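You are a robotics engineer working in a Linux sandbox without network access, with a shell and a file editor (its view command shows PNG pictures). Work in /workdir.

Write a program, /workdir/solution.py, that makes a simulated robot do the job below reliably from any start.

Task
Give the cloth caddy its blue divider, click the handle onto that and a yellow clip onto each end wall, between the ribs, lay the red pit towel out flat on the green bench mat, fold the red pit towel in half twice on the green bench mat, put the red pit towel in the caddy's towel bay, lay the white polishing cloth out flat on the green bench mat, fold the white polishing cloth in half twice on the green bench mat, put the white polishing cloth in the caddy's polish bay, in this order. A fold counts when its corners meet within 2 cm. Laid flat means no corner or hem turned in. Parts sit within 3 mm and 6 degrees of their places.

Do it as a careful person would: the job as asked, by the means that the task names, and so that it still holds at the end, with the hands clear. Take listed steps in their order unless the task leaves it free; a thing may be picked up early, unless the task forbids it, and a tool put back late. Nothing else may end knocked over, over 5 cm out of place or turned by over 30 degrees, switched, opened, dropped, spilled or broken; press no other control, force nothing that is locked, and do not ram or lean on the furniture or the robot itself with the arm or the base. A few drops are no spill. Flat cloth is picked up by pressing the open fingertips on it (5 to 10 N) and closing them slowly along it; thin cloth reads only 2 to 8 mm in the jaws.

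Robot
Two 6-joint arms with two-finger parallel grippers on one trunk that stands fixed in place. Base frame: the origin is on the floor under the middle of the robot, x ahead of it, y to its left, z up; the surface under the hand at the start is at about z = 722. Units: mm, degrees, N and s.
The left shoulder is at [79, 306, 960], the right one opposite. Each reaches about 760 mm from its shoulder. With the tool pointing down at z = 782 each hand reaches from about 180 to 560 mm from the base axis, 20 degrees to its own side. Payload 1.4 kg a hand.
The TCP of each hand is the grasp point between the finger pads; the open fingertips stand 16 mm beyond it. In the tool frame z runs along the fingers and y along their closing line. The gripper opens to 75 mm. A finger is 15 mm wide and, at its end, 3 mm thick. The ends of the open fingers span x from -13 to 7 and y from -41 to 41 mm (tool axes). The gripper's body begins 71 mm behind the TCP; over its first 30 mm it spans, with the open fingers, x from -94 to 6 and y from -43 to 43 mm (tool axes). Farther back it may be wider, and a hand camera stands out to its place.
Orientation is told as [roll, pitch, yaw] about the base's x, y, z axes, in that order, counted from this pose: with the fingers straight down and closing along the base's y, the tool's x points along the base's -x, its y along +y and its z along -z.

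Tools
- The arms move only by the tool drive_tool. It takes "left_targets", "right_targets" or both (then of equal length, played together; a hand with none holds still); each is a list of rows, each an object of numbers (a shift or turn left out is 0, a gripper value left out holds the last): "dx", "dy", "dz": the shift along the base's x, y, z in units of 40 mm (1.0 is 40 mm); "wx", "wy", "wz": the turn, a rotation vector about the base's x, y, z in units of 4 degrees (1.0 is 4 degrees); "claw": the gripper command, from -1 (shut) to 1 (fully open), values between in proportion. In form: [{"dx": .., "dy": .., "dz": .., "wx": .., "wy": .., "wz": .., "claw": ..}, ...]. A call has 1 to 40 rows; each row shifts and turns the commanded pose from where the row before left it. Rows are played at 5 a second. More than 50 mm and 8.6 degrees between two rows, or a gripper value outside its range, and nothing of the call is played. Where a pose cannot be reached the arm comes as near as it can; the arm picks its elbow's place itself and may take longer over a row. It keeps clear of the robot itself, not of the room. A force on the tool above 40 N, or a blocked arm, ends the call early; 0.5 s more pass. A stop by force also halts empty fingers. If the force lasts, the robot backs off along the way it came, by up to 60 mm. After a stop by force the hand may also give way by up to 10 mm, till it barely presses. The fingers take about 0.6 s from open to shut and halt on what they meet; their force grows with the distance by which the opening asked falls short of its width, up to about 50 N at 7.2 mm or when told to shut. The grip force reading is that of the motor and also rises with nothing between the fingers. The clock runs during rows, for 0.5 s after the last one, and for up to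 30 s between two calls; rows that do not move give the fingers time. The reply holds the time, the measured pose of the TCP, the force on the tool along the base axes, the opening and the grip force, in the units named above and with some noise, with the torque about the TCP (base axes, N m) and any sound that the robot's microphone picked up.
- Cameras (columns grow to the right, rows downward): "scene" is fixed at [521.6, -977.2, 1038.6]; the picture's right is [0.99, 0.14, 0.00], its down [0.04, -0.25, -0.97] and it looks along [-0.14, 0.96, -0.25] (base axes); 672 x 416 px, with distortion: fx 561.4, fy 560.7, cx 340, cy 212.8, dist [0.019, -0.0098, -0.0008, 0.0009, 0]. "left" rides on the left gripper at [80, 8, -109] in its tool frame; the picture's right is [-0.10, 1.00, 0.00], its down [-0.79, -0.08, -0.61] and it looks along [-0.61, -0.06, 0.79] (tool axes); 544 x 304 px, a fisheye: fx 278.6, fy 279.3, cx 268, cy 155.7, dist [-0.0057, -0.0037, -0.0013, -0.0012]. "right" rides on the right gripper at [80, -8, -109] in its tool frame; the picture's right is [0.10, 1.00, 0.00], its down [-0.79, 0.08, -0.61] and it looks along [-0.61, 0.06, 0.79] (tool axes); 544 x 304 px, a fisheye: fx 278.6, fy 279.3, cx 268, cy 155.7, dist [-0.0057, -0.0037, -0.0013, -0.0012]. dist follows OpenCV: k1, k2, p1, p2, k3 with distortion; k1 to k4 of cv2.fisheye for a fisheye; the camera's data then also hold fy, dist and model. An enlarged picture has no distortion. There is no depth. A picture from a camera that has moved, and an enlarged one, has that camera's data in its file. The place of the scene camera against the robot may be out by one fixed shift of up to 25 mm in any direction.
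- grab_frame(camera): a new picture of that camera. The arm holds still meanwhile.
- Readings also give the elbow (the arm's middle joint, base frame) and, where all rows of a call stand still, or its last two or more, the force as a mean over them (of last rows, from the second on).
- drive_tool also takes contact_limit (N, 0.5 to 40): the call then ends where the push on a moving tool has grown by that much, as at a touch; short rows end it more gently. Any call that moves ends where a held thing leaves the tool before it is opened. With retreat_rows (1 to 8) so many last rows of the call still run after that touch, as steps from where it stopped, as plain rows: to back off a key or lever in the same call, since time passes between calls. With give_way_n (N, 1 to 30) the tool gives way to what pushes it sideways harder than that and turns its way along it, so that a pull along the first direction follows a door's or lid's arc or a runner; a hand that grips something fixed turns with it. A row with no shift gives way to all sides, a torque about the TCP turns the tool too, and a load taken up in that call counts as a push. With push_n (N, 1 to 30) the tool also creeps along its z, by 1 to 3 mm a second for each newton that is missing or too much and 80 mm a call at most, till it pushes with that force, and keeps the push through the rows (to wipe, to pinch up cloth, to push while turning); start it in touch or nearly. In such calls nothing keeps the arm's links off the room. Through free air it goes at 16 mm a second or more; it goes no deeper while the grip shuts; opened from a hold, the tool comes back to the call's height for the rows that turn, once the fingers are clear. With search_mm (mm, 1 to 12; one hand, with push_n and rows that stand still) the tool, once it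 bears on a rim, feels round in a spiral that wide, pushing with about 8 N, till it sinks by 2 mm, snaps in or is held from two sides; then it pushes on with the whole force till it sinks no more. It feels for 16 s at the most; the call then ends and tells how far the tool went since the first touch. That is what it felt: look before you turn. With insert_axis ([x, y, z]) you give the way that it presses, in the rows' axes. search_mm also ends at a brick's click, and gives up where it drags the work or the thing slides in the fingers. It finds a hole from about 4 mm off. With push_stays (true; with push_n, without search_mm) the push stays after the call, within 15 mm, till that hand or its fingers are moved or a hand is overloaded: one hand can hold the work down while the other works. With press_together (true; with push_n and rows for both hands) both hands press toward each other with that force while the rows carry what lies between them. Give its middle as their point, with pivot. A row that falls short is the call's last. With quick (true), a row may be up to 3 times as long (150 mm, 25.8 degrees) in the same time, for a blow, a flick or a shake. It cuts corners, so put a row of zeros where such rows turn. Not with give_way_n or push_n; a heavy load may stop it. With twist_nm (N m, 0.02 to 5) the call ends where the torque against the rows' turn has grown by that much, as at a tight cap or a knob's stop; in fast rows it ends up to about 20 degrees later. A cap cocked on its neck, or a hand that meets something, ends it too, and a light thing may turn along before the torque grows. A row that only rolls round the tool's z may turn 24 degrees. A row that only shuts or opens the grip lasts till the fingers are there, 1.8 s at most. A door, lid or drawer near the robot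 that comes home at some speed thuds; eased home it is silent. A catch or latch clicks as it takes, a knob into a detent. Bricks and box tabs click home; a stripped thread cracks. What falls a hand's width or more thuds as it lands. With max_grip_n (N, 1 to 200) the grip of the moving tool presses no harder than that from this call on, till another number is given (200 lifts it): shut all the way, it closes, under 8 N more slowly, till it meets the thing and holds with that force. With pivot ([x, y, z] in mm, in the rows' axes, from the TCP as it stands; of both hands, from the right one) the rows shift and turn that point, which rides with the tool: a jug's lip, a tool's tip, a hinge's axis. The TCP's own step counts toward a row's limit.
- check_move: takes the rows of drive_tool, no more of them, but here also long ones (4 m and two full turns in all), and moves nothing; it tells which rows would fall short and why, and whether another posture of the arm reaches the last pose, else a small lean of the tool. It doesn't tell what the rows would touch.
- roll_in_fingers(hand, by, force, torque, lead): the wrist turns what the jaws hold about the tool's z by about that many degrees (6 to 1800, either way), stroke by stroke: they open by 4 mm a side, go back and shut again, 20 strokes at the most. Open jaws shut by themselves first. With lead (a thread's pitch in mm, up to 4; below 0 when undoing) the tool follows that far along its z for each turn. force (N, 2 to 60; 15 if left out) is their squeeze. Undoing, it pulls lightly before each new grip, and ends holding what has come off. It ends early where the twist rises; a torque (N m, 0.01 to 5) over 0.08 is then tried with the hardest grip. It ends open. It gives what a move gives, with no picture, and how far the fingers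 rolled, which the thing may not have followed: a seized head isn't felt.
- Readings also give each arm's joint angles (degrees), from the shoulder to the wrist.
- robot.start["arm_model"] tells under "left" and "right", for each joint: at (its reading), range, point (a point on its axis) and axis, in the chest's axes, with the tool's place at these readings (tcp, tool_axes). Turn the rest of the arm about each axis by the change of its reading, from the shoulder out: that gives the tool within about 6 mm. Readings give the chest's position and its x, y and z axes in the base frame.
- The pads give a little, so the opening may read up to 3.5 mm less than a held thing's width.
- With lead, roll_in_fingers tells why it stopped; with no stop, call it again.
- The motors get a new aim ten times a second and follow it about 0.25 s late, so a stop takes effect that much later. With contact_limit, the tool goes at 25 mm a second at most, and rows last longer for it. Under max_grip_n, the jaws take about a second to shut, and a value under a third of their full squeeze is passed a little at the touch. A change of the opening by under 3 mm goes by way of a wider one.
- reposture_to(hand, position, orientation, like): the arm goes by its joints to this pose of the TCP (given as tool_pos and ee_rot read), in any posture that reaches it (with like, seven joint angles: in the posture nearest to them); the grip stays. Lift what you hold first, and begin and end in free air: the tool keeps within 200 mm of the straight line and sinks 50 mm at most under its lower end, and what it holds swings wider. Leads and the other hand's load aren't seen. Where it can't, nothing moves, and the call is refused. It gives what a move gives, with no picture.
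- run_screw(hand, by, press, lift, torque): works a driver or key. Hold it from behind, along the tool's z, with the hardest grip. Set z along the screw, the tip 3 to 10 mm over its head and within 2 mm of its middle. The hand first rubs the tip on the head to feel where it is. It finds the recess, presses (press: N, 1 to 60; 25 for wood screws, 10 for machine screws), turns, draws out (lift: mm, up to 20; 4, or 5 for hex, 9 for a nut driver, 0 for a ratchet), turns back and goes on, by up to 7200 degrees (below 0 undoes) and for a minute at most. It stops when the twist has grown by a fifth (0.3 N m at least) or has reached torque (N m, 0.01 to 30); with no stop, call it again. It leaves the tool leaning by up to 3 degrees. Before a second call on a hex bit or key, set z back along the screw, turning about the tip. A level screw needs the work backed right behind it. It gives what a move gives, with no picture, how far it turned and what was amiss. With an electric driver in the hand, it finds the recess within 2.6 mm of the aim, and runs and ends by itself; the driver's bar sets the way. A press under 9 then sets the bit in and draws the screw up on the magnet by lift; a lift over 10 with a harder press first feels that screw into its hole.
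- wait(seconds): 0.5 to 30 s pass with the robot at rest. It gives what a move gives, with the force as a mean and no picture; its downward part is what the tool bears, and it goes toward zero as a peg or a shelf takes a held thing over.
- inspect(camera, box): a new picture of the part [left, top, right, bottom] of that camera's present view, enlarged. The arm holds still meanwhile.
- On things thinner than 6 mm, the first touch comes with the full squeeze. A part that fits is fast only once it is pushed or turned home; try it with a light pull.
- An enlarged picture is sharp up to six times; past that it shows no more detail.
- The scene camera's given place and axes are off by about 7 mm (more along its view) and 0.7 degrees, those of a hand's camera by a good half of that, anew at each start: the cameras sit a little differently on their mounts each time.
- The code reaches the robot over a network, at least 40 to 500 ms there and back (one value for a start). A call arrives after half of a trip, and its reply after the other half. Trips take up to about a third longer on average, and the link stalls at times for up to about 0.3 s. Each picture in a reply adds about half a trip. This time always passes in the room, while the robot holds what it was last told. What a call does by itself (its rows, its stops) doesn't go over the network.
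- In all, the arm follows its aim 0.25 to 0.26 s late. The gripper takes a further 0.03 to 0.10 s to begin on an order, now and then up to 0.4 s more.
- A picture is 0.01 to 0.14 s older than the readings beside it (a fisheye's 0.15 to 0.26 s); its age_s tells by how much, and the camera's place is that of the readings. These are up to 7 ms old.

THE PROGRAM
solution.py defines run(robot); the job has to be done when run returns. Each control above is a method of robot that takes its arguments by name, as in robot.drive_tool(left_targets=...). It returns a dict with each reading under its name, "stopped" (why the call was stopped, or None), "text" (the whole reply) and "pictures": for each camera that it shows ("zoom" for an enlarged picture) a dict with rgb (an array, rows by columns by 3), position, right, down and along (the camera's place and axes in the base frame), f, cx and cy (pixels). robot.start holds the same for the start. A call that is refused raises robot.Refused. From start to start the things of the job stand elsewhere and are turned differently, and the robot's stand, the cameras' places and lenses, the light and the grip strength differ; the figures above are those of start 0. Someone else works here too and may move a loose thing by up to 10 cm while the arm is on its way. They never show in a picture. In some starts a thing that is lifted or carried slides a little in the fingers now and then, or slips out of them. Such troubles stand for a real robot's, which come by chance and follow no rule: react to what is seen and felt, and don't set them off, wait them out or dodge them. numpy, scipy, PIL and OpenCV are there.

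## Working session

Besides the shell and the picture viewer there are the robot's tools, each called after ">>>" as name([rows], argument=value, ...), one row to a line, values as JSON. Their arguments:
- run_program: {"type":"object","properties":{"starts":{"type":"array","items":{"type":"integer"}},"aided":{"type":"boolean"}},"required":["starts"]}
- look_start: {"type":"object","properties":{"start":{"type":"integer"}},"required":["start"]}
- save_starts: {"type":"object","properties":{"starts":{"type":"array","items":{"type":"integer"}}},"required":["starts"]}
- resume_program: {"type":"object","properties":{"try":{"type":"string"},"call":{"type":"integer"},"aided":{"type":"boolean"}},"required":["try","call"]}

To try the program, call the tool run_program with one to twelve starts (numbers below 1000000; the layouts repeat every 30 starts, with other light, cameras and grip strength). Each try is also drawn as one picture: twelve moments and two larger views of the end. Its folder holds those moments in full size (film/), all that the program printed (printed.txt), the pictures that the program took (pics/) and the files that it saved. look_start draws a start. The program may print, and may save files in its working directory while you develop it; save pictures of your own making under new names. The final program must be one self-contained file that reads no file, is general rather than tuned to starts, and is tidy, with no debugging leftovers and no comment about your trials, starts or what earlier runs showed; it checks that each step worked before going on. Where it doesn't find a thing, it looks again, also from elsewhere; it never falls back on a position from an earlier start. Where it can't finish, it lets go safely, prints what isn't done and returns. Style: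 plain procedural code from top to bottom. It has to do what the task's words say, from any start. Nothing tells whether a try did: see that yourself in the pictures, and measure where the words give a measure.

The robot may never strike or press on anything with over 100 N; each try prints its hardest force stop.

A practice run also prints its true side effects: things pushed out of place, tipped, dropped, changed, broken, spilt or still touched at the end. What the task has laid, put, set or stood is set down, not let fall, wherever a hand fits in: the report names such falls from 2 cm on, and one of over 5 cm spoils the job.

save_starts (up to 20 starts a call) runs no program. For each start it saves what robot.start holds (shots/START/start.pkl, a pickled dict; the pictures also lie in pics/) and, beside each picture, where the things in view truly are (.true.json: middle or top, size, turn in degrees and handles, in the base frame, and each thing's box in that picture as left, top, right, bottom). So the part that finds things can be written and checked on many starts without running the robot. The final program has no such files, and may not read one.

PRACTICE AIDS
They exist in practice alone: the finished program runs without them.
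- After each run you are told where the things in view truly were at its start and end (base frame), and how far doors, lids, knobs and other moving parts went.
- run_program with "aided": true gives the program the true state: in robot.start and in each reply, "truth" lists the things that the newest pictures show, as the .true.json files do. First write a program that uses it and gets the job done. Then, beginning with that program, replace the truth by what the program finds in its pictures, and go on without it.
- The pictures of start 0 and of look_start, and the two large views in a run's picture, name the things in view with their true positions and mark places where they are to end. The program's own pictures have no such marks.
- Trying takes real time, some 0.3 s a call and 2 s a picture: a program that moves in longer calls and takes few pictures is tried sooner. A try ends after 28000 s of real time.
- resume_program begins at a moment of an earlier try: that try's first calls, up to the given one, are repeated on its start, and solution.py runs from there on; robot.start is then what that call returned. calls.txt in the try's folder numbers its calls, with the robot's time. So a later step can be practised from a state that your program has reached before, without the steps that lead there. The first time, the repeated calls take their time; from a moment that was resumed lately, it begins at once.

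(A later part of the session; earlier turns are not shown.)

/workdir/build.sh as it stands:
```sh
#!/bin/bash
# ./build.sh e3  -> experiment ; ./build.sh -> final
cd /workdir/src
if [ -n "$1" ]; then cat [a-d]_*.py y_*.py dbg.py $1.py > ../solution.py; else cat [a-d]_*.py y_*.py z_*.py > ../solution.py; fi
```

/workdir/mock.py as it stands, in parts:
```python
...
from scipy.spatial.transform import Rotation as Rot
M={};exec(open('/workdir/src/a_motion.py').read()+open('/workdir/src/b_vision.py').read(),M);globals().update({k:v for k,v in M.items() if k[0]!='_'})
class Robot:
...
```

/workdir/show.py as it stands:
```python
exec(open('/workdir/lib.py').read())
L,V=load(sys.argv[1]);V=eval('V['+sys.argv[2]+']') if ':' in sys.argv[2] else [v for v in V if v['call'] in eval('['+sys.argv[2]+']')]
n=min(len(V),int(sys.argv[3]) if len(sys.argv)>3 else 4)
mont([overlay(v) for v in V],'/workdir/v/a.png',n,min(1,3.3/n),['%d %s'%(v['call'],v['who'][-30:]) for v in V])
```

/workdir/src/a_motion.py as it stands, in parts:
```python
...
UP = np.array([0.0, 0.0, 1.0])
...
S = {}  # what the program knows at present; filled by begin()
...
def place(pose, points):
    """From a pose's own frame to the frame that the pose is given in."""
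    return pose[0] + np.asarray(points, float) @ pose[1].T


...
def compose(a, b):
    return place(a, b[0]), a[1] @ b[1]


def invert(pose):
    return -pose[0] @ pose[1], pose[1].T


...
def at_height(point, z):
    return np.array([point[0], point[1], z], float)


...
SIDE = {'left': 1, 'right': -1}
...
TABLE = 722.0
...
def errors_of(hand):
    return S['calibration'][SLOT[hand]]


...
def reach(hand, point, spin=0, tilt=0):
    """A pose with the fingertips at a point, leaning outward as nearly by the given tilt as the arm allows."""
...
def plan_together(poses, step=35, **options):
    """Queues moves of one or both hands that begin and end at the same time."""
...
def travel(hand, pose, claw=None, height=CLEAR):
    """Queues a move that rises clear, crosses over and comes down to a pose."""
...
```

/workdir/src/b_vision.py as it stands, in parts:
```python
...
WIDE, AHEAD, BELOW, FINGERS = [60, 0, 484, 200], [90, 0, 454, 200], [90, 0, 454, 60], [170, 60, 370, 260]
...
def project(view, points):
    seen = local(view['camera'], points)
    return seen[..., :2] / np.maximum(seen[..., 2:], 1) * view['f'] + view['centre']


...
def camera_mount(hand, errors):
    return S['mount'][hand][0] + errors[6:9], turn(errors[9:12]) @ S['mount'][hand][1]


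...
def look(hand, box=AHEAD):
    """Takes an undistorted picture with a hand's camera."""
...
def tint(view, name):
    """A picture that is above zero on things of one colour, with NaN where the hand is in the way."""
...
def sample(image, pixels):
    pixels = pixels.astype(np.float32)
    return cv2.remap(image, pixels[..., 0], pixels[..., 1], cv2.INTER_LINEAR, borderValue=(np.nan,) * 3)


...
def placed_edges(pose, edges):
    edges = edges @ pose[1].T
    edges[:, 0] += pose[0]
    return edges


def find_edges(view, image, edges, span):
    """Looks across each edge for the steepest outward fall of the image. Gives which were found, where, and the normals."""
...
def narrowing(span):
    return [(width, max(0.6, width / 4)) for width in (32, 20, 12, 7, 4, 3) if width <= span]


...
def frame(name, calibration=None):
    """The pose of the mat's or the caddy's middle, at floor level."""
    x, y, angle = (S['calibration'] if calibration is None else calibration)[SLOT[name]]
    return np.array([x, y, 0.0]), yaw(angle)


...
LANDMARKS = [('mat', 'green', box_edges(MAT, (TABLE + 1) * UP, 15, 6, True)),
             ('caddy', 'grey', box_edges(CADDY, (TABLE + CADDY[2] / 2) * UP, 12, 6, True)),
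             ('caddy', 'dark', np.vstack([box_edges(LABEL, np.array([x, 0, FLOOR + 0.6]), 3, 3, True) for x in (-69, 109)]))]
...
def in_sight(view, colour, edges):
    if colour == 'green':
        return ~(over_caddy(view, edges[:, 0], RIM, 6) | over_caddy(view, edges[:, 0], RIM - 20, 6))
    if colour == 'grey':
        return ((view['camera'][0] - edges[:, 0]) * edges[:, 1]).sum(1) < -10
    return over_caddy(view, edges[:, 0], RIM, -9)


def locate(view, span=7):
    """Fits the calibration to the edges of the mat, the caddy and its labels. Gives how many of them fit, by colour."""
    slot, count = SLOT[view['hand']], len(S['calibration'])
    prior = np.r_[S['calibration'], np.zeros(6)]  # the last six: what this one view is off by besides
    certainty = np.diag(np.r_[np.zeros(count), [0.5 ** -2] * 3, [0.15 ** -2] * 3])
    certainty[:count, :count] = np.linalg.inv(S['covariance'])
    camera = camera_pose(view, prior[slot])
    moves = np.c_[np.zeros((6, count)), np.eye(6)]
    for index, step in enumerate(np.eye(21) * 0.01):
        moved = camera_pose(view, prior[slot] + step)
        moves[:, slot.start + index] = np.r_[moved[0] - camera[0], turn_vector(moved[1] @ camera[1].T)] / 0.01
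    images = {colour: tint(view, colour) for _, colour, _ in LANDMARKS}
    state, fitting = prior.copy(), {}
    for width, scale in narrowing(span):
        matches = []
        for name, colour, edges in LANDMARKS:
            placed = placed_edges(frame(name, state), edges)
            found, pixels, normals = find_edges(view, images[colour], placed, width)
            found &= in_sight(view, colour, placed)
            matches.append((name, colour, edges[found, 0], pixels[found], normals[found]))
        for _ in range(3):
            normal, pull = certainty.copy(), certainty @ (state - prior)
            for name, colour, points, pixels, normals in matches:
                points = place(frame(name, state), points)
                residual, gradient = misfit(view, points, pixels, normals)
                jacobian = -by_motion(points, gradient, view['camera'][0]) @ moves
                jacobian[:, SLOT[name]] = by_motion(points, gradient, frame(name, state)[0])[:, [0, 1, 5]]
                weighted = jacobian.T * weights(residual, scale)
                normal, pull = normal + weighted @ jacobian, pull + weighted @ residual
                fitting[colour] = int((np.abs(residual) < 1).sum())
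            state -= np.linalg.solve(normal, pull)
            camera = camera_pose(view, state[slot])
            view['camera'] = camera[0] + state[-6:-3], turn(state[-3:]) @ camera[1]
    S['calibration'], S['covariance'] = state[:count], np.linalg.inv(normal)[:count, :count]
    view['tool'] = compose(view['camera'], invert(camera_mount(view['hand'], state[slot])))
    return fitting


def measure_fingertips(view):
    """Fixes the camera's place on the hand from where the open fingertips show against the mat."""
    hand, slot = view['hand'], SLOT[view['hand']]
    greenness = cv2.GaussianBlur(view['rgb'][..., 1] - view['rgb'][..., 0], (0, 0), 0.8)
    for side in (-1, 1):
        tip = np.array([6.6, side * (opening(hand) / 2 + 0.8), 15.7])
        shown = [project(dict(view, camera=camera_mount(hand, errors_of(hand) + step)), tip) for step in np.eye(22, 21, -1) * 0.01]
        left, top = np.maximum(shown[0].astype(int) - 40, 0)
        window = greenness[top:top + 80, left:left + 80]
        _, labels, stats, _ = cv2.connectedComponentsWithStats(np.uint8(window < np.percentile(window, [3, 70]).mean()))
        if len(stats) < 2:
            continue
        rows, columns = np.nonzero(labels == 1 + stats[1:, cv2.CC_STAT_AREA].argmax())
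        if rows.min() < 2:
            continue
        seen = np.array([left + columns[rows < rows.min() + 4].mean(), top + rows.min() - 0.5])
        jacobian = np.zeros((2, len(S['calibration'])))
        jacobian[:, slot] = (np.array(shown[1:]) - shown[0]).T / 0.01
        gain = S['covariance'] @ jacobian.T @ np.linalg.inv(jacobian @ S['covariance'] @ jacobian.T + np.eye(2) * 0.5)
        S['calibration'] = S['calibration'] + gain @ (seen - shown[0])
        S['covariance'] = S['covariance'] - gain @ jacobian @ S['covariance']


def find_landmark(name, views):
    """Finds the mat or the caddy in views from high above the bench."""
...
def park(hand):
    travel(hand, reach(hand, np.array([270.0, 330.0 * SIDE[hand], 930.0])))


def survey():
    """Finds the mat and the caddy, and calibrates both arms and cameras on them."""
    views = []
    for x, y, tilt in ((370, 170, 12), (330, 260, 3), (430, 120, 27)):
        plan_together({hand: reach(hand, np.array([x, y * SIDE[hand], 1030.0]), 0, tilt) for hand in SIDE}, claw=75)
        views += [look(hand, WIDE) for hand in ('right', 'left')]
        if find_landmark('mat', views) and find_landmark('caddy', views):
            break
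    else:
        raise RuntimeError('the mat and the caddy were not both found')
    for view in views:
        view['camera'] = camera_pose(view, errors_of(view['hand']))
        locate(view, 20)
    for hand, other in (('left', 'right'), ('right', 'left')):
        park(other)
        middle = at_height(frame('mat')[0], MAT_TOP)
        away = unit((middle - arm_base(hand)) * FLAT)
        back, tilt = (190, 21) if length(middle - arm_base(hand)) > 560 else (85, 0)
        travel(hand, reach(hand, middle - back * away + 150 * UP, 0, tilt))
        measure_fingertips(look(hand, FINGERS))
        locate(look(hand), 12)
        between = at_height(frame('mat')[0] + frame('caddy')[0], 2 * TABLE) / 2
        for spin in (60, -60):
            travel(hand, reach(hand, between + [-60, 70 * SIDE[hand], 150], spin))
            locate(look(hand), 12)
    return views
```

View /workdir/v/a.png

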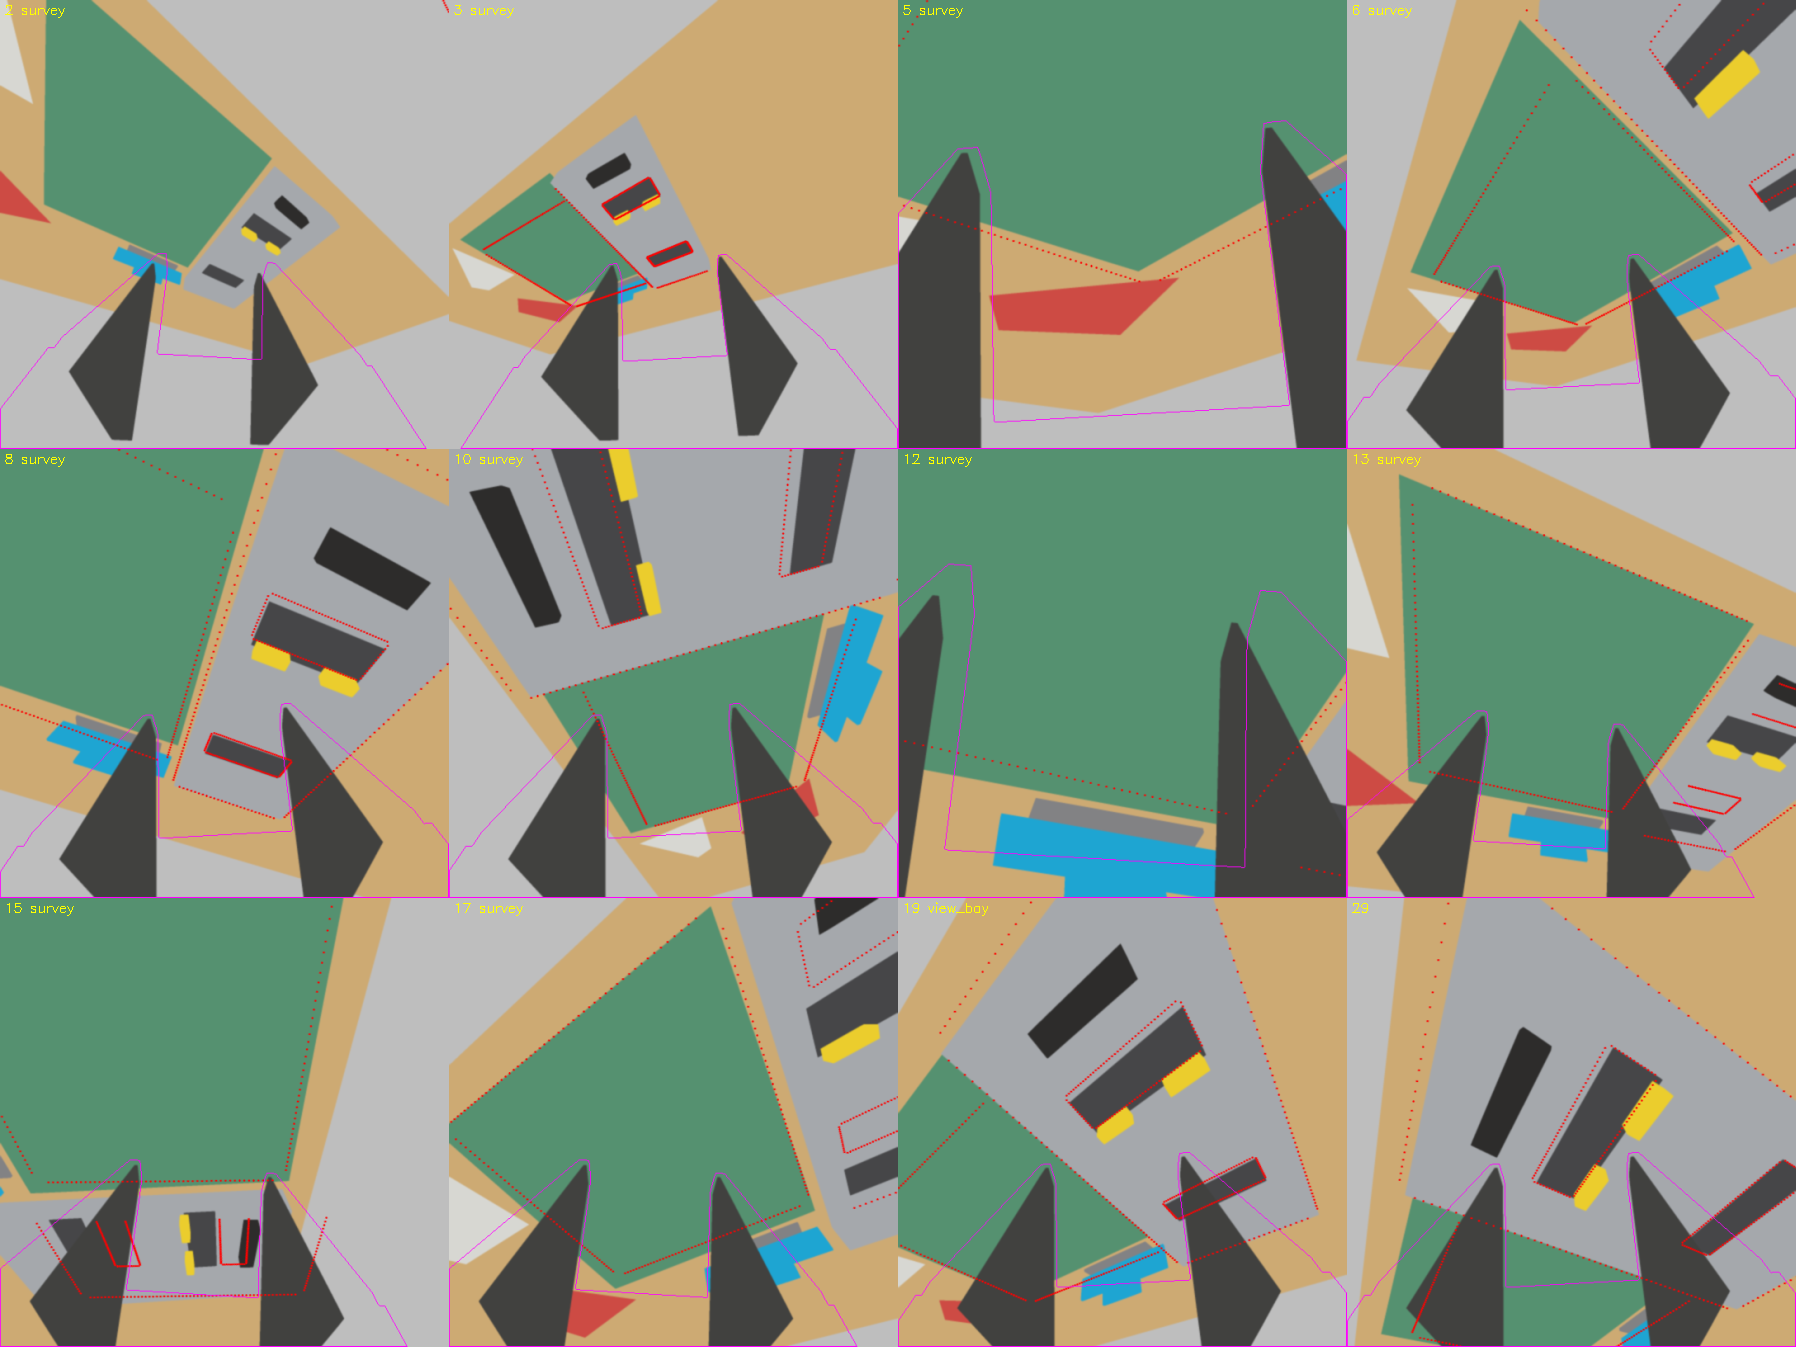

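```bash
cd /workdir && python3 - <<'E'
p='/workdir/src/b_vision.py';s=open(p).read()
s=s.replace("for width in (32, 20, 12, 7, 4, 3) if","for width in (45, 32, 20, 12, 7, 4, 3) if").replace("max(0.6, width / 4)","0.45 * width - 0.75")
s=s.replace('''def locate(view, span=7):
    """Fits the calibration to the edges of the mat, the caddy and its labels. Gives how many of them fit, by colour."""''','''def locate(view, span=7, names=('mat', 'caddy'), least=0.0):
    """Fits the calibration to the edges of the mat, the caddy and its labels. Gives the share of them that fit, by name.

    The fit is kept unless one of the shares is below the least one."""''')
s=s.replace('''    images = {colour: tint(view, colour) for _, colour, _ in LANDMARKS}
    state, fitting = prior.copy(), {}
    for width, scale in narrowing(span):
        matches = []
        for name, colour, edges in LANDMARKS:
            placed = placed_edges(frame(name, state), edges)
            found, pixels, normals = find_edges(view, images[colour], placed, width)
            found &= in_sight(view, colour, placed)
            matches.append((name, colour, edges[found, 0], pixels[found], normals[found]))
        for _ in range(3):
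            normal, pull = certainty.copy(), certainty @ (state - prior)
            for name, colour, points, pixels, normals in matches:''','''    landmarks = [(name, colour, edges, tint(view, colour)) for name, colour, edges in LANDMARKS if name in names]
    state, first_guess = prior.copy(), camera
    view['camera'] = camera
    for width, scale in narrowing(span):
        matches, shown = [], dict.fromkeys(names, 1)
        for name, colour, edges, image in landmarks:
            placed = placed_edges(frame(name, state), edges)
            visible = in_sight(view, colour, placed) & np.isfinite(sample(image, project(view, placed[:, :1]))[:, 0])
            found, pixels, normals = find_edges(view, image, placed, width)
            found &= visible & (colour != 'dark' or width <= 12)
            matches.append((name, edges[found, 0], pixels[found], normals[found]))
            shown[name] += visible.sum()
        for _ in range(3):
            normal, pull, fitting = certainty.copy(), certainty @ (state - prior), dict.fromkeys(names, 1)
            for name, points, pixels, normals in matches:''')
s=s.replace("fitting[colour] = int((np.abs(residual) < 1).sum())","fitting[name] += (np.abs(residual) < 1.2).sum()")
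s=s.replace('''    S['calibration'], S['covariance'] = state[:count], np.linalg.inv(normal)[:count, :count]
    view['tool'] = compose(view['camera'], invert(camera_mount(view['hand'], state[slot])))
    return fitting''','''    shares = {name: fitting[name] / shown[name] for name in names}
    if min(shares.values()) >= least:
        S['calibration'], S['covariance'] = state[:count], np.linalg.inv(normal)[:count, :count]
    else:
        view['camera'] = first_guess
    view['tool'] = compose(view['camera'], invert(camera_mount(view['hand'], errors_of(view['hand']))))
    return shares''')
i=s.index("def survey():")
s=s[:i]+'''def sight_pose(hand, point, height, spin=0, tilt=0):
    """A pose whose camera, at about a height over a point, has that point in the free part of its picture."""
    tip = point + height * UP
    for _ in range(6):
        pose = reach(hand, tip, spin, tilt)
        camera, sight = place(pose, S['mount'][hand][0]), pose[1] @ [-0.2, 0, 1]
        tip = tip + 0.8 * (point + sight * height / sight[2] - camera)
    return pose


def calibrate_on(hand, name, spins, refind):
    """Looks down on the mat or the caddy with the hand turned each way, until the model fits what it sees."""
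    fitted = 0
    for spin in spins + (25, -25):
        travel(hand, sight_pose(hand, at_height(frame(name)[0], TABLE), 340, spin), 75)
        if name == 'mat' and spin == spins[0]:
            measure_fingertips(look(hand, FINGERS))
        view = look(hand, WIDE)
        if refind and not fitted and not find_landmark(name, [view]):
            continue
        if locate(view, 45, (name,), 0.6)[name] >= 0.6:
            fitted += 1
        if fitted == len(spins):
            return view
    raise RuntimeError(f'the {name} does not show as expected')


def survey():
    """Finds the mat and the caddy, and calibrates both arms and cameras on them."""
    views = []
    for x, y, tilt in ((370, 170, 9), (330, 260, 3), (430, 120, 27)):
        plan_together({hand: reach(hand, np.array([x, y * SIDE[hand], 1030.0]), 0, tilt) for hand in SIDE}, claw=75)
        views += [look(hand, WIDE) for hand in SIDE]
        if find_landmark('mat', views) and find_landmark('caddy', views):
            break
    else:
        raise RuntimeError('the mat and the caddy were not both found')
    park('left')
    calibrate_on('right', 'mat', (0, 70, -70), True)
    park('right')
    calibrate_on('left', 'caddy', (0, 70, -70), True)
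    locate(calibrate_on('left', 'mat', (0,), False), 12)


'''
s=s.replace('''    greenness = cv2.GaussianBlur(view['rgb'][..., 1] - view['rgb'][..., 0], (0, 0), 0.8)''','''    colourful = cv2.GaussianBlur(1.3 * view['rgb'].max(2) - view['rgb'].min(2), (0, 0), 0.8)''').replace("window = greenness[","window = colourful[").replace("np.percentile(window, [3, 70]).mean()","np.percentile(window, [3, 45]).mean()").replace("show against the mat.","show against the bench.")
open(p,'w').write(s)
E
./build.sh e3 && timeout 300 python3 mock.py 0 29 25 1 17 7 && cat /tmp/mock_start29/log.txt; grep -h " cal \| divider" /tmp/mock_start{0,25,1,17,7}/log.txt;  python3 show.py /tmp/mock_start29 :12
```

```text
0 calls 72 sim s 111 lowest 685 cpu 2.2
29 calls 80 sim s 115 lowest 695 cpu 2.1
25 calls 72 sim s 105 lowest 693 cpu 2.1
LIMIT 10 left [ 3.0 62.0 32.0 87.0 89.0  1.0] ['survey', 'calibrate_on', 'look', 'look']
LIMIT 10 left [ 3.0 67.0 25.0 87.0 89.0  1.0] ['survey', 'calibrate_on', 'look', 'look']
LIMIT 10 left [ 2.0 72.0 22.0 87.0 89.0  1.0] ['survey', 'calibrate_on', 'look', 'look']
LIMIT 10 left [ 2.0 76.0 22.0 87.0 89.0  1.0] ['survey', 'calibrate_on', 'look', 'look']
LIMIT 10 left [ 2.0 76.0 22.0 87.0 89.0  1.0] ['survey', 'calibrate_on', 'look', 'look']
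LIMIT 10 left [ 2.0 76.0 22.0 87.0 89.0  1.0] ['survey', 'calibrate_on', 'look', 'look']
LIMIT 10 left [ 2.0 76.0 22.0 87.0 89.0  1.0] ['survey', 'calibrate_on', 'look', 'look']
LIMIT 10 left [ 2.0 76.0 22.0 87.0 89.0  1.0] ['survey', 'calibrate_on', 'look', 'look']
LIMIT 10 left [ 2.0 76.0 22.0 87.0 89.0  1.0] ['survey', 'calibrate_on', 'look', 'look']
LIMIT 10 left [ 2.0 76.0 22.0 87.0 89.0  1.0] ['survey', 'calibrate_on', 'look', 'look']
LIMIT 10 left [ 2.0 76.0 22.0 87.0 89.0  1.0] ['survey', 'calibrate_on', 'look', 'look']
LIMIT 10 left [ 2.0 76.0 22.0 87.0 89.0  1.0] ['survey', 'calibrate_on', 'look', 'look']
LIMIT 10 left [ 2.0 76.0 22.0 87.0 89.0  1.0] ['survey', 'calibrate_on', 'look', 'look']
LIMIT 10 left [ 2.0 76.0 22.0 87.0 89.0  1.0] ['survey', 'calibrate_on', 'look', 'look']
LIMIT 10 left [ 2.0 76.0 22.0 87.0 89.0  1.0] ['survey', 'calibrate_on', 'look', 'look']
LIMIT 10 left [ 2.0 76.0 22.0 87.0 89.0  1.0] ['survey', 'calibrate_on', 'look', 'look']
LIMIT 10 left [ 2.0 76.0 22.0 87.0 89.0  1.0] ['survey', 'calibrate_on', 'look', 'look']
LIMIT 10 left [ 2.0 76.0 22.0 87.0 89.0  1.0] ['survey', 'calibrate_on', 'look', 'look']
LIMIT 10 left [ 2.0 76.0 22.0 87.0 89.0  1.0] ['survey', 'calibrate_on', 'look', 'look']
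LIMIT 10 left [ 2.0 76.0 22.0 87.0 89.0  1.0] ['survey', 'calibrate_on', 'look', 'look']
LIMIT 10 left [ 2.0 76.0 22.0 87.0 89.0  1.0] ['survey', 'calibrate_on', 'look', 'look']
LIMIT 10 left [ 2.0 76.0 22.0 87.0 89.0  1.0] ['survey', 'calibrate_on', 'look', 'look']
LIMIT 12 left [ 3.0 77.0 22.0 87.0 89.0 -3.0] ['survey', 'calibrate_on', 'look', 'look']
LIMIT 12 left [ 4.0 76.0 22.0 87.0 89.0 -7.0] ['survey', 'calibrate_on', 'look', 'look']
LIMIT 12 left [  4.0  76.0  22.0  87.0  89.0 -12.0] ['survey', 'calibrate_on', 'look', 'look']
LIMIT 12 left [  5.0  76.0  22.0  87.0  89.0 -18.0] ['survey', 'calibrate_on', 'look', 'look']
LIMIT 12 left [  5.0  76.0  22.0  87.0  89.0 -24.0] ['survey', 'calibrate_on', 'look', 'look']
LIMIT 12 left [  6.0  76.0  22.0  87.0  89.0 -30.0] ['survey', 'calibrate_on', 'look', 'look']
LIMIT 12 left [  6.0  75.0  22.0  87.0  89.0 -37.0] ['survey', 'calibrate_on', 'look', 'look']
LIMIT 12 left [  6.0  75.0  22.0  87.0  89.0 -43.0] ['survey', 'calibrate_on', 'look', 'look']
LIMIT 12 left [  6.0  75.0  22.0  87.0  89.0 -49.0] ['survey', 'calibrate_on', 'look', 'look']
LIMIT 12 left [  7.0  74.0  22.0  87.0  89.0 -55.0] ['survey', 'calibrate_on', 'look', 'look']
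LIMIT 12 left [  7.0  74.0  22.0  87.0  89.0 -62.0] ['survey', 'calibrate_on', 'look', 'look']
LIMIT 12 left [  7.0  74.0  22.0  87.0  89.0 -68.0] ['survey', 'calibrate_on', 'look', 'look']
LIMIT 12 left [  7.0  74.0  22.0  87.0  89.0 -68.0] ['survey', 'calibrate_on', 'look', 'look']
LIMIT 12 left [  7.0  74.0  22.0  87.0  89.0 -68.0] ['survey', 'calibrate_on', 'look', 'look']
LIMIT 12 left [  7.0  74.0  22.0  87.0  89.0 -68.0] ['survey', 'calibrate_on', 'look', 'look']
LIMIT 12 left [  7.0  74.0  22.0  87.0  89.0 -68.0] ['survey', 'calibrate_on', 'look', 'look']
LIMIT 12 left [  7.0  74.0  22.0  87.0  89.0 -68.0] ['survey', 'calibrate_on', 'look', 'look']
LIMIT 12 left [  7.0  74.0  22.0  87.0  89.0 -68.0] ['survey', 'calibrate_on', 'look', 'look']
LIMIT 12 left [  7.0  74.0  22.0  87.0  89.0 -68.0] ['survey', 'calibrate_on', 'look', 'look']
LIMIT 12 left [  7.0  74.0  22.0  87.0  89.0 -68.0] ['survey', 'calibrate_on', 'look', 'look']
LIMIT 12 left [  7.0  74.0  22.0  87.0  89.0 -68.0] ['survey', 'calibrate_on', 'look', 'look']
LIMIT 12 left [  7.0  74.0  22.0  87.0  89.0 -68.0] ['survey', 'calibrate_on', 'look', 'look']
LIMIT 12 left [  7.0  74.0  22.0  87.0  89.0 -68.0] ['survey', 'calibrate_on', 'look', 'look']
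LIMIT 12 left [  7.0  74.0  22.0  87.0  89.0 -68.0] ['survey', 'calibrate_on', 'look', 'look']
LIMIT 12 left [  7.0  74.0  22.0  87.0  89.0 -68.0] ['survey', 'calibrate_on', 'look', 'look']
LIMIT 12 left [  7.0  74.0  22.0  87.0  89.0 -68.0] ['survey', 'calibrate_on', 'look', 'look']
LIMIT 12 left [  7.0  74.0  22.0  87.0  89.0 -68.0] ['survey', 'calibrate_on', 'look', 'look']
LIMIT 12 left [  7.0  74.0  22.0  87.0  89.0 -68.0] ['survey', 'calibrate_on', 'look', 'look']
LIMIT 12 left [  7.0  74.0  22.0  87.0  89.0 -68.0] ['survey', 'calibrate_on', 'look', 'look']
LIMIT 14 left [  6.0  74.0  22.0  87.0  89.0 -64.0] ['survey', 'calibrate_on', 'look', 'look']
LIMIT 14 left [  6.0  74.0  22.0  87.0  89.0 -60.0] ['survey', 'calibrate_on', 'look', 'look']
LIMIT 14 left [  5.0  75.0  22.0  87.0  89.0 -54.0] ['survey', 'calibrate_on', 'look', 'look']
LIMIT 14 left [  5.0  75.0  22.0  87.0  89.0 -47.0] ['survey', 'calibrate_on', 'look', 'look']
LIMIT 14 left [  4.0  76.0  22.0  87.0  89.0 -41.0] ['survey', 'calibrate_on', 'look', 'look']
LIMIT 14 left [  4.0  76.0  22.0  87.0  89.0 -35.0] ['survey', 'calibrate_on', 'look', 'look']
LIMIT 14 left [  3.0  76.0  22.0  87.0  89.0 -28.0] ['survey', 'calibrate_on', 'look', 'look']
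LIMIT 14 left [  3.0  76.0  22.0  87.0  89.0 -22.0] ['survey', 'calibrate_on', 'look', 'look']
LIMIT 14 left [  2.0  76.0  22.0  87.0  89.0 -16.0] ['survey', 'calibrate_on', 'look', 'look']
LIMIT 14 left [ 2.0 76.0 22.0 87.0 89.0 -9.0] ['survey', 'calibrate_on', 'look', 'look']
LIMIT 14 left [ 2.0 76.0 22.0 87.0 89.0 -3.0] ['survey', 'calibrate_on', 'look', 'look']
LIMIT 14 left [ 1.0 76.0 22.0 87.0 89.0  3.0] ['survey', 'calibrate_on', 'look', 'look']
LIMIT 14 left [ 1.0 76.0 22.0 87.0 89.0  9.0] ['survey', 'calibrate_on', 'look', 'look']
LIMIT 14 left [ 1.0 76.0 22.0 87.0 89.0 16.0] ['survey', 'calibrate_on', 'look', 'look']
LIMIT 14 left [ 0.0 75.0 22.0 87.0 89.0 22.0] ['survey', 'calibrate_on', 'look', 'look']
LIMIT 14 left [-0.0 75.0 22.0 87.0 89.0 29.0] ['survey', 'calibrate_on', 'look', 'look']
LIMIT 14 left [-0.0 74.0 22.0 87.0 89.0 35.0] ['survey', 'calibrate_on', 'look', 'look']
LIMIT 14 left [-1.0 74.0 22.0 87.0 89.0 42.0] ['survey', 'calibrate_on', 'look', 'look']
LIMIT 14 left [-1.0 74.0 22.0 87.0 89.0 48.0] ['survey', 'calibrate_on', 'look', 'look']
LIMIT 14 left [-1.0 74.0 22.0 87.0 89.0 55.0] ['survey', 'calibrate_on', 'look', 'look']
LIMIT 14 left [-1.0 74.0 22.0 87.0 89.0 61.0] ['survey', 'calibrate_on', 'look', 'look']
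LIMIT 14 left [-1.0 73.0 22.0 87.0 89.0 68.0] ['survey', 'calibrate_on', 'look', 'look']
LIMIT 14 left [-1.0 73.0 22.0 87.0 89.0 68.0] ['survey', 'calibrate_on', 'look', 'look']
LIMIT 14 left [-1.0 73.0 22.0 87.0 89.0 68.0] ['survey', 'calibrate_on', 'look', 'look']
LIMIT 14 left [-1.0 73.0 22.0 87.0 89.0 68.0] ['survey', 'calibrate_on', 'look', 'look']
LIMIT 14 left [-1.0 73.0 22.0 87.0 89.0 68.0] ['survey', 'calibrate_on', 'look', 'look']
LIMIT 14 left [-1.0 73.0 22.0 87.0 89.0 68.0] ['survey', 'calibrate_on', 'look', 'look']
LIMIT 14 left [-1.0 73.0 22.0 87.0 89.0 68.0] ['survey', 'calibrate_on', 'look', 'look']
LIMIT 14 left [-1.0 73.0 22.0 87.0 89.0 68.0] ['survey', 'calibrate_on', 'look', 'look']
LIMIT 14 left [-1.0 73.0 22.0 87.0 89.0 68.0] ['survey', 'calibrate_on', 'look', 'look']
LIMIT 14 left [-1.0 73.0 22.0 87.0 89.0 68.0] ['survey', 'calibrate_on', 'look', 'look']
LIMIT 14 left [-1.0 73.0 22.0 87.0 89.0 68.0] ['survey', 'calibrate_on', 'look', 'look']
LIMIT 14 left [-1.0 73.0 22.0 87.0 89.0 68.0] ['survey', 'calibrate_on', 'look', 'look']
LIMIT 14 left [-1.0 73.0 22.0 87.0 89.0 68.0] ['survey', 'calibrate_on', 'look', 'look']
LIMIT 14 left [-1.0 73.0 22.0 87.0 89.0 68.0] ['survey', 'calibrate_on', 'look', 'look']
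LIMIT 14 left [-1.0 73.0 22.0 87.0 89.0 68.0] ['survey', 'calibrate_on', 'look', 'look']
LIMIT 14 left [-1.0 73.0 22.0 87.0 89.0 68.0] ['survey', 'calibrate_on', 'look', 'look']
LIMIT 14 left [-1.0 73.0 22.0 87.0 89.0 68.0]20 EXC Traceback (most recent call last):
  File "/workdir/solution.py", line 782, in run
    try: main(Spy(robot))
         ~~~~^^^^^^^^^^^^
  File "/workdir/solution.py", line 788, in main
    begin(robot);views=survey()
                       ~~~~~~^^
  File "/workdir/solution.py", line 648, in survey
    calibrate_on('left', 'caddy', (0, 70, -70), True)
    ~~~~~~~~~~~~^^^^^^^^^^^^^^^^^^^^^^^^^^^^^^^^^^^^^
  File "/workdir/solution.py", line 632, in calibrate_on
    raise RuntimeError(f'the {name} does not show as expected')
RuntimeError: the caddy does not show as expected

20 END sim 53.6 real 2.25 cpu 9.11
27 EXC Traceback (most recent call last):
  File "/workdir/solution.py", line 782, in run
    try: main(Spy(robot))
         ~~~~^^^^^^^^^^^^
  File "/workdir/solution.py", line 788, in main
    begin(robot);views=survey()
                       ~~~~~~^^
  File "/workdir/solution.py", line 649, in survey
    locate(calibrate_on('left', 'mat', (0,), False), 12)
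           ~~~~~~~~~~~~^^^^^^^^^^^^^^^^^^^^^^^^^^^^
  File "/workdir/solution.py", line 632, in calibrate_on
    raise RuntimeError(f'the {name} does not show as expected')
RuntimeError: the mat does not show as expected

27 END sim 46.0 real 1.7 cpu 12.85
 ['survey', 'calibrate_on', 'look', 'look']
LIMIT 16 left [-1.0 74.0 22.0 87.0 89.0 64.0] ['survey', 'calibrate_on', 'look', 'look']
LIMIT 16 left [-0.0 75.0 22.0 87.0 89.0 60.0] ['survey', 'calibrate_on', 'look', 'look']
LIMIT 16 left [ 0.0 75.0 22.0 87.0 89.0 53.0] ['survey', 'calibrate_on', 'look', 'look']
LIMIT 16 left [ 1.0 76.0 22.0 87.0 89.0 47.0] ['survey', 'calibrate_on', 'look', 'look']
LIMIT 16 left [ 1.0 76.0 22.0 87.0 89.0 40.0] ['survey', 'calibrate_on', 'look', 'look']
LIMIT 16 left [ 2.0 76.0 22.0 87.0 89.0 34.0] ['survey', 'calibrate_on', 'look', 'look']
LIMIT 16 left [ 2.0 76.0 22.0 87.0 89.0 27.0] ['survey', 'calibrate_on', 'look', 'look']
LIMIT 16 left [ 2.0 76.0 22.0 87.0 89.0 21.0] ['survey', 'calibrate_on', 'look', 'look']
LIMIT 16 left [ 3.0 76.0 22.0 87.0 89.0 15.0] ['survey', 'calibrate_on', 'look', 'look']
LIMIT 16 left [ 3.0 76.0 22.0 87.0 89.0  8.0] ['survey', 'calibrate_on', 'look', 'look']
LIMIT 16 left [ 3.0 76.0 22.0 87.0 89.0  2.0] ['survey', 'calibrate_on', 'look', 'look']
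LIMIT 16 left [ 4.0 76.0 22.0 87.0 89.0 -5.0] ['survey', 'calibrate_on', 'look', 'look']
LIMIT 16 left [  4.0  76.0  22.0  87.0  89.0 -11.0] ['survey', 'calibrate_on', 'look', 'look']
LIMIT 16 left [  4.0  76.0  22.0  87.0  89.0 -18.0] ['survey', 'calibrate_on', 'look', 'look']
LIMIT 16 left [  4.0  76.0  22.0  87.0  89.0 -25.0] ['survey', 'calibrate_on', 'look', 'look']
LIMIT 16 left [  4.0  76.0  22.0  87.0  89.0 -25.0] ['survey', 'calibrate_on', 'look', 'look']
LIMIT 16 left [  4.0  76.0  22.0  87.0  89.0 -25.0] ['survey', 'calibrate_on', 'look', 'look']
LIMIT 16 left [  4.0  76.0  22.0  87.0  89.0 -25.0] ['survey', 'calibrate_on', 'look', 'look']
LIMIT 16 left [  4.0  76.0  22.0  87.0  89.0 -25.0] ['survey', 'calibrate_on', 'look', 'look']
LIMIT 16 left [  4.0  76.0  22.0  87.0  89.0 -25.0] ['survey', 'calibrate_on', 'look', 'look']
LIMIT 16 left [  4.0  76.0  22.0  87.0  89.0 -25.0] ['survey', 'calibrate_on', 'look', 'look']
LIMIT 16 left [  4.0  76.0  22.0  87.0  89.0 -25.0] ['survey', 'calibrate_on', 'look', 'look']
LIMIT 16 left [  4.0  76.0  22.0  87.0  89.0 -25.0] ['survey', 'calibrate_on', 'look', 'look']
LIMIT 16 left [  4.0  76.0  22.0  87.0  89.0 -25.0] ['survey', 'calibrate_on', 'look', 'look']
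LIMIT 16 left [  4.0  76.0  22.0  87.0  89.0 -25.0] ['survey', 'calibrate_on', 'look', 'look']
LIMIT 16 left [  4.0  76.0  22.0  87.0  89.0 -25.0] ['survey', 'calibrate_on', 'look', 'look']
LIMIT 16 left [  4.0  76.0  22.0  87.0  89.0 -25.0] ['survey', 'calibrate_on', 'look', 'look']
LIMIT 16 left [  4.0  76.0  22.0  87.0  89.0 -25.0] ['survey', 'calibrate_on', 'look', 'look']
LIMIT 16 left [  4.0  76.0  22.0  87.0  89.0 -25.0] ['survey', 'calibrate_on', 'look', 'look']
LIMIT 16 left [  4.0  76.0  22.0  87.0  89.0 -25.0] ['survey', 'calibrate_on', 'look', 'look']
LIMIT 16 left [  4.0  76.0  22.0  87.0  89.0 -25.0] ['survey', 'calibrate_on', 'look', 'look']
LIMIT 16 left [  4.0  76.0  22.0  87.0  89.0 -25.0] ['survey', 'calibrate_on', 'look', 'look']
LIMIT 16 left [  4.0  76.0  22.0  87.0  89.0 -25.0] ['survey', 'calibrate_on', 'look', 'look']
LIMIT 18 left [  3.0  76.0  22.0  87.0  89.0 -18.0] ['survey', 'calibrate_on', 'look', 'look']
LIMIT 18 left [  3.0  76.0  22.0  87.0  89.0 -14.0] ['survey', 'calibrate_on', 'look', 'look']
LIMIT 18 left [ 2.0 76.0 22.0 87.0 89.0 -9.0] ['survey', 'calibrate_on', 'look', 'look']
LIMIT 18 left [ 2.0 76.0 22.0 87.0 89.0 -4.0] ['survey', 'calibrate_on', 'look', 'look']
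LIMIT 18 left [ 2.0 76.0 22.0 87.0 89.0  0.0] ['survey', 'calibrate_on', 'look', 'look']
LIMIT 18 left [ 1.0 76.0 22.0 87.0 89.0  5.0] ['survey', 'calibrate_on', 'look', 'look']
LIMIT 18 left [ 1.0 76.0 22.0 87.0 89.0 10.0] ['survey', 'calibrate_on', 'look', 'look']
LIMIT 18 left [ 1.0 76.0 22.0 87.0 89.0 15.0] ['survey', 'calibrate_on', 'look', 'look']
LIMIT 18 left [ 1.0 75.0 22.0 87.0 89.0 20.0] ['survey', 'calibrate_on', 'look', 'look']
LIMIT 18 left [ 0.0 75.0 22.0 87.0 89.0 25.0] ['survey', 'calibrate_on', 'look', 'look']
LIMIT 18 left [ 0.0 75.0 22.0 87.0 89.0 25.0] ['survey', 'calibrate_on', 'look', 'look']
LIMIT 18 left [ 0.0 75.0 22.0 87.0 89.0 25.0] ['survey', 'calibrate_on', 'look', 'look']
LIMIT 18 left [ 0.0 75.0 22.0 87.0 89.0 25.0] ['survey', 'calibrate_on', 'look', 'look']
LIMIT 18 left [ 0.0 75.0 22.0 87.0 89.0 25.0] ['survey', 'calibrate_on', 'look', 'look']
LIMIT 18 left [ 0.0 75.0 22.0 87.0 89.0 25.0] ['survey', 'calibrate_on', 'look', 'look']
LIMIT 18 left [ 0.0 75.0 22.0 87.0 89.0 25.0] ['survey', 'calibrate_on', 'look', 'look']
LIMIT 18 left [ 0.0 75.0 22.0 87.0 89.0 25.0] ['survey', 'calibrate_on', 'look', 'look']
LIMIT 18 left [ 0.0 75.0 22.0 87.0 89.0 25.0] ['survey', 'calibrate_on', 'look', 'look']
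LIMIT 18 left [ 0.0 75.0 22.0 87.0 89.0 25.0] ['survey', 'calibrate_on', 'look', 'look']
LIMIT 18 left [ 0.0 75.0 22.0 87.0 89.0 25.0] ['survey', 'calibrate_on', 'look', 'look']
LIMIT 18 left [ 0.0 75.0 22.0 87.0 89.0 25.0] ['survey', 'calibrate_on', 'look', 'look']
LIMIT 18 left [ 0.0 75.0 22.0 87.0 89.0 25.0] ['survey', 'calibrate_on', 'look', 'look']
LIMIT 18 left [ 0.0 75.0 22.0 87.0 89.0 25.0] ['survey', 'calibrate_on', 'look', 'look']
LIMIT 18 left [ 0.0 75.0 22.0 87.0 89.0 25.0] ['survey', 'calibrate_on', 'look', 'look']
LIMIT 18 left [ 0.0 75.0 22.0 87.0 89.0 25.0] ['survey', 'calibrate_on', 'look', 'look']
LIMIT 18 left [ 0.0 75.0 22.0 87.0 89.0 25.0] ['survey', 'calibrate_on', 'look', 'look']
LIMIT 18 left [ 0.0 75.0 22.0 87.0 89.0 25.0] ['survey', 'calibrate_on', 'look', 'look']
1 calls 20 sim s 54 lowest 792 cpu 2.3
17 calls 65 sim s 97 lowest 693 cpu 2.1
7 calls 27 sim s 46 lowest 922 cpu 1.7
19 cal [ 484.5 -227.1   -0.9  513.0   42.5   -0.7] [510.0  43.0   0.0] [3.3 4.0 0.6 2.9 4.0 0.6] cam [-2.6 -2.0  4.4] [4.5 6.7 0.7]
21 handle [ 0.1 -0.0  0.0] -0.01 [ 89.7 100.0]
21 clip [ 0.0 -0.0  0.0] 0.18 [ 81.2 100.0]
21 clip [-0.0  0.2  0.0] -0.73 [ 75.0 100.0]
22 settle left True 1 [ 0.2 -0.4 -0.1]
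23   seen {'mat': np.float64(0.9285714285714286), 'caddy': np.float64(0.8761061946902655)} [-0.1  0.2  0.9] [ 0.0 -0.1 -0.0]
29 settle left True 6 [0.5 0.3 0.0]
30   seen {'mat': np.float64(0.9230769230769231), 'caddy': np.float64(0.8722466960352423)} [0.4 0.6 0.5] [ 0.1 -0.1 -0.0]
39 settle left False 9 [-0.3 -0.0 -0.9]
40   seen {'mat': np.float64(1.0), 'caddy': np.float64(0.011363636363636364)} [-0.4 -0.0 -0.9] [0.0 0.0 0.1]
49 settle left False 9 [-0.9  0.6 -2.0]
50   seen {'mat': np.float64(1.0), 'caddy': np.float64(0.01098901098901099)} [-0.9  0.7 -2.0] [0.1 0.3 0.1]
59 settle right False 9 [-1.4  0.3 -1.0]
60   seen {'mat': np.float64(1.0), 'caddy': np.float64(0.8384615384615385)} [-1.1  0.3 -2.8] [-0.6  0.2  0.4]
69 settle right True 9 [-0.3  0.1 -0.3]
70   seen {'mat': np.float64(1.0), 'caddy': np.float64(0.8326693227091634)} [-0.3  0.2 -0.3] [-0.1  0.1  0.1]
72 divider [-0.4 -0.2  0.0] -0.03 [ 59.8 100.0]
76 press 6 [-0.2, -0.3, 0.4] [-1.8  1.2 -7.0] [-0.1  1.1 -0.9 -0.8  0.1  0.3]
77 press 14 [-0.2, -0.3, 0.4] [ -0.2   1.4 -14.1] [-0.0  1.0 -0.9 -0.7  0.2  0.3]
78 press 22 [-0.2, -0.3, 0.4] [  0.3   1.4 -21.4] [-0.0  1.1 -0.8 -0.7  0.3  0.3]
79 press 30 [-0.2, -0.3, 0.4] [  0.1   1.2 -29.8] [-0.0  1.1 -0.8 -0.8  0.3  0.3]
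80 END sim 115.0 real 2.06 cpu 4.8
23 cal [ 440.4 -177.9   -0.7  468.4   89.5   -0.7] [460.0  93.0   0.0] [3.6 3.8 0.5 2.9 3.9 0.5] cam [ 1.9  2.3 -2.0] [-12.6  -1.4   8.2]
66 divider NONE
19 cal [ 432.7 -271.2   -0.1  457.9   -5.1    0.0] [460.0  -7.0   0.0] [3.4 3.7 0.5 2.8 3.7 0.5] cam [ 1.9 -1.4  5.3] [-4.8 -1.5  1.8]
64 divider [-0.4  1.0  0.0] -0.05 [ 59.3 100.0]
19 cal [ 485.4 -179.0   -0.5  512.7   87.1   -0.5] [510.0  93.0   0.0] [3.1 3.8 0.4 2.6 3.9 0.4] cam [-2.8 -2.4 -0.8] [ 3.6 -4.9 -4.5]
53 divider [-0.3  0.7  0.0] 0.03 [ 60.1 100.0]
```

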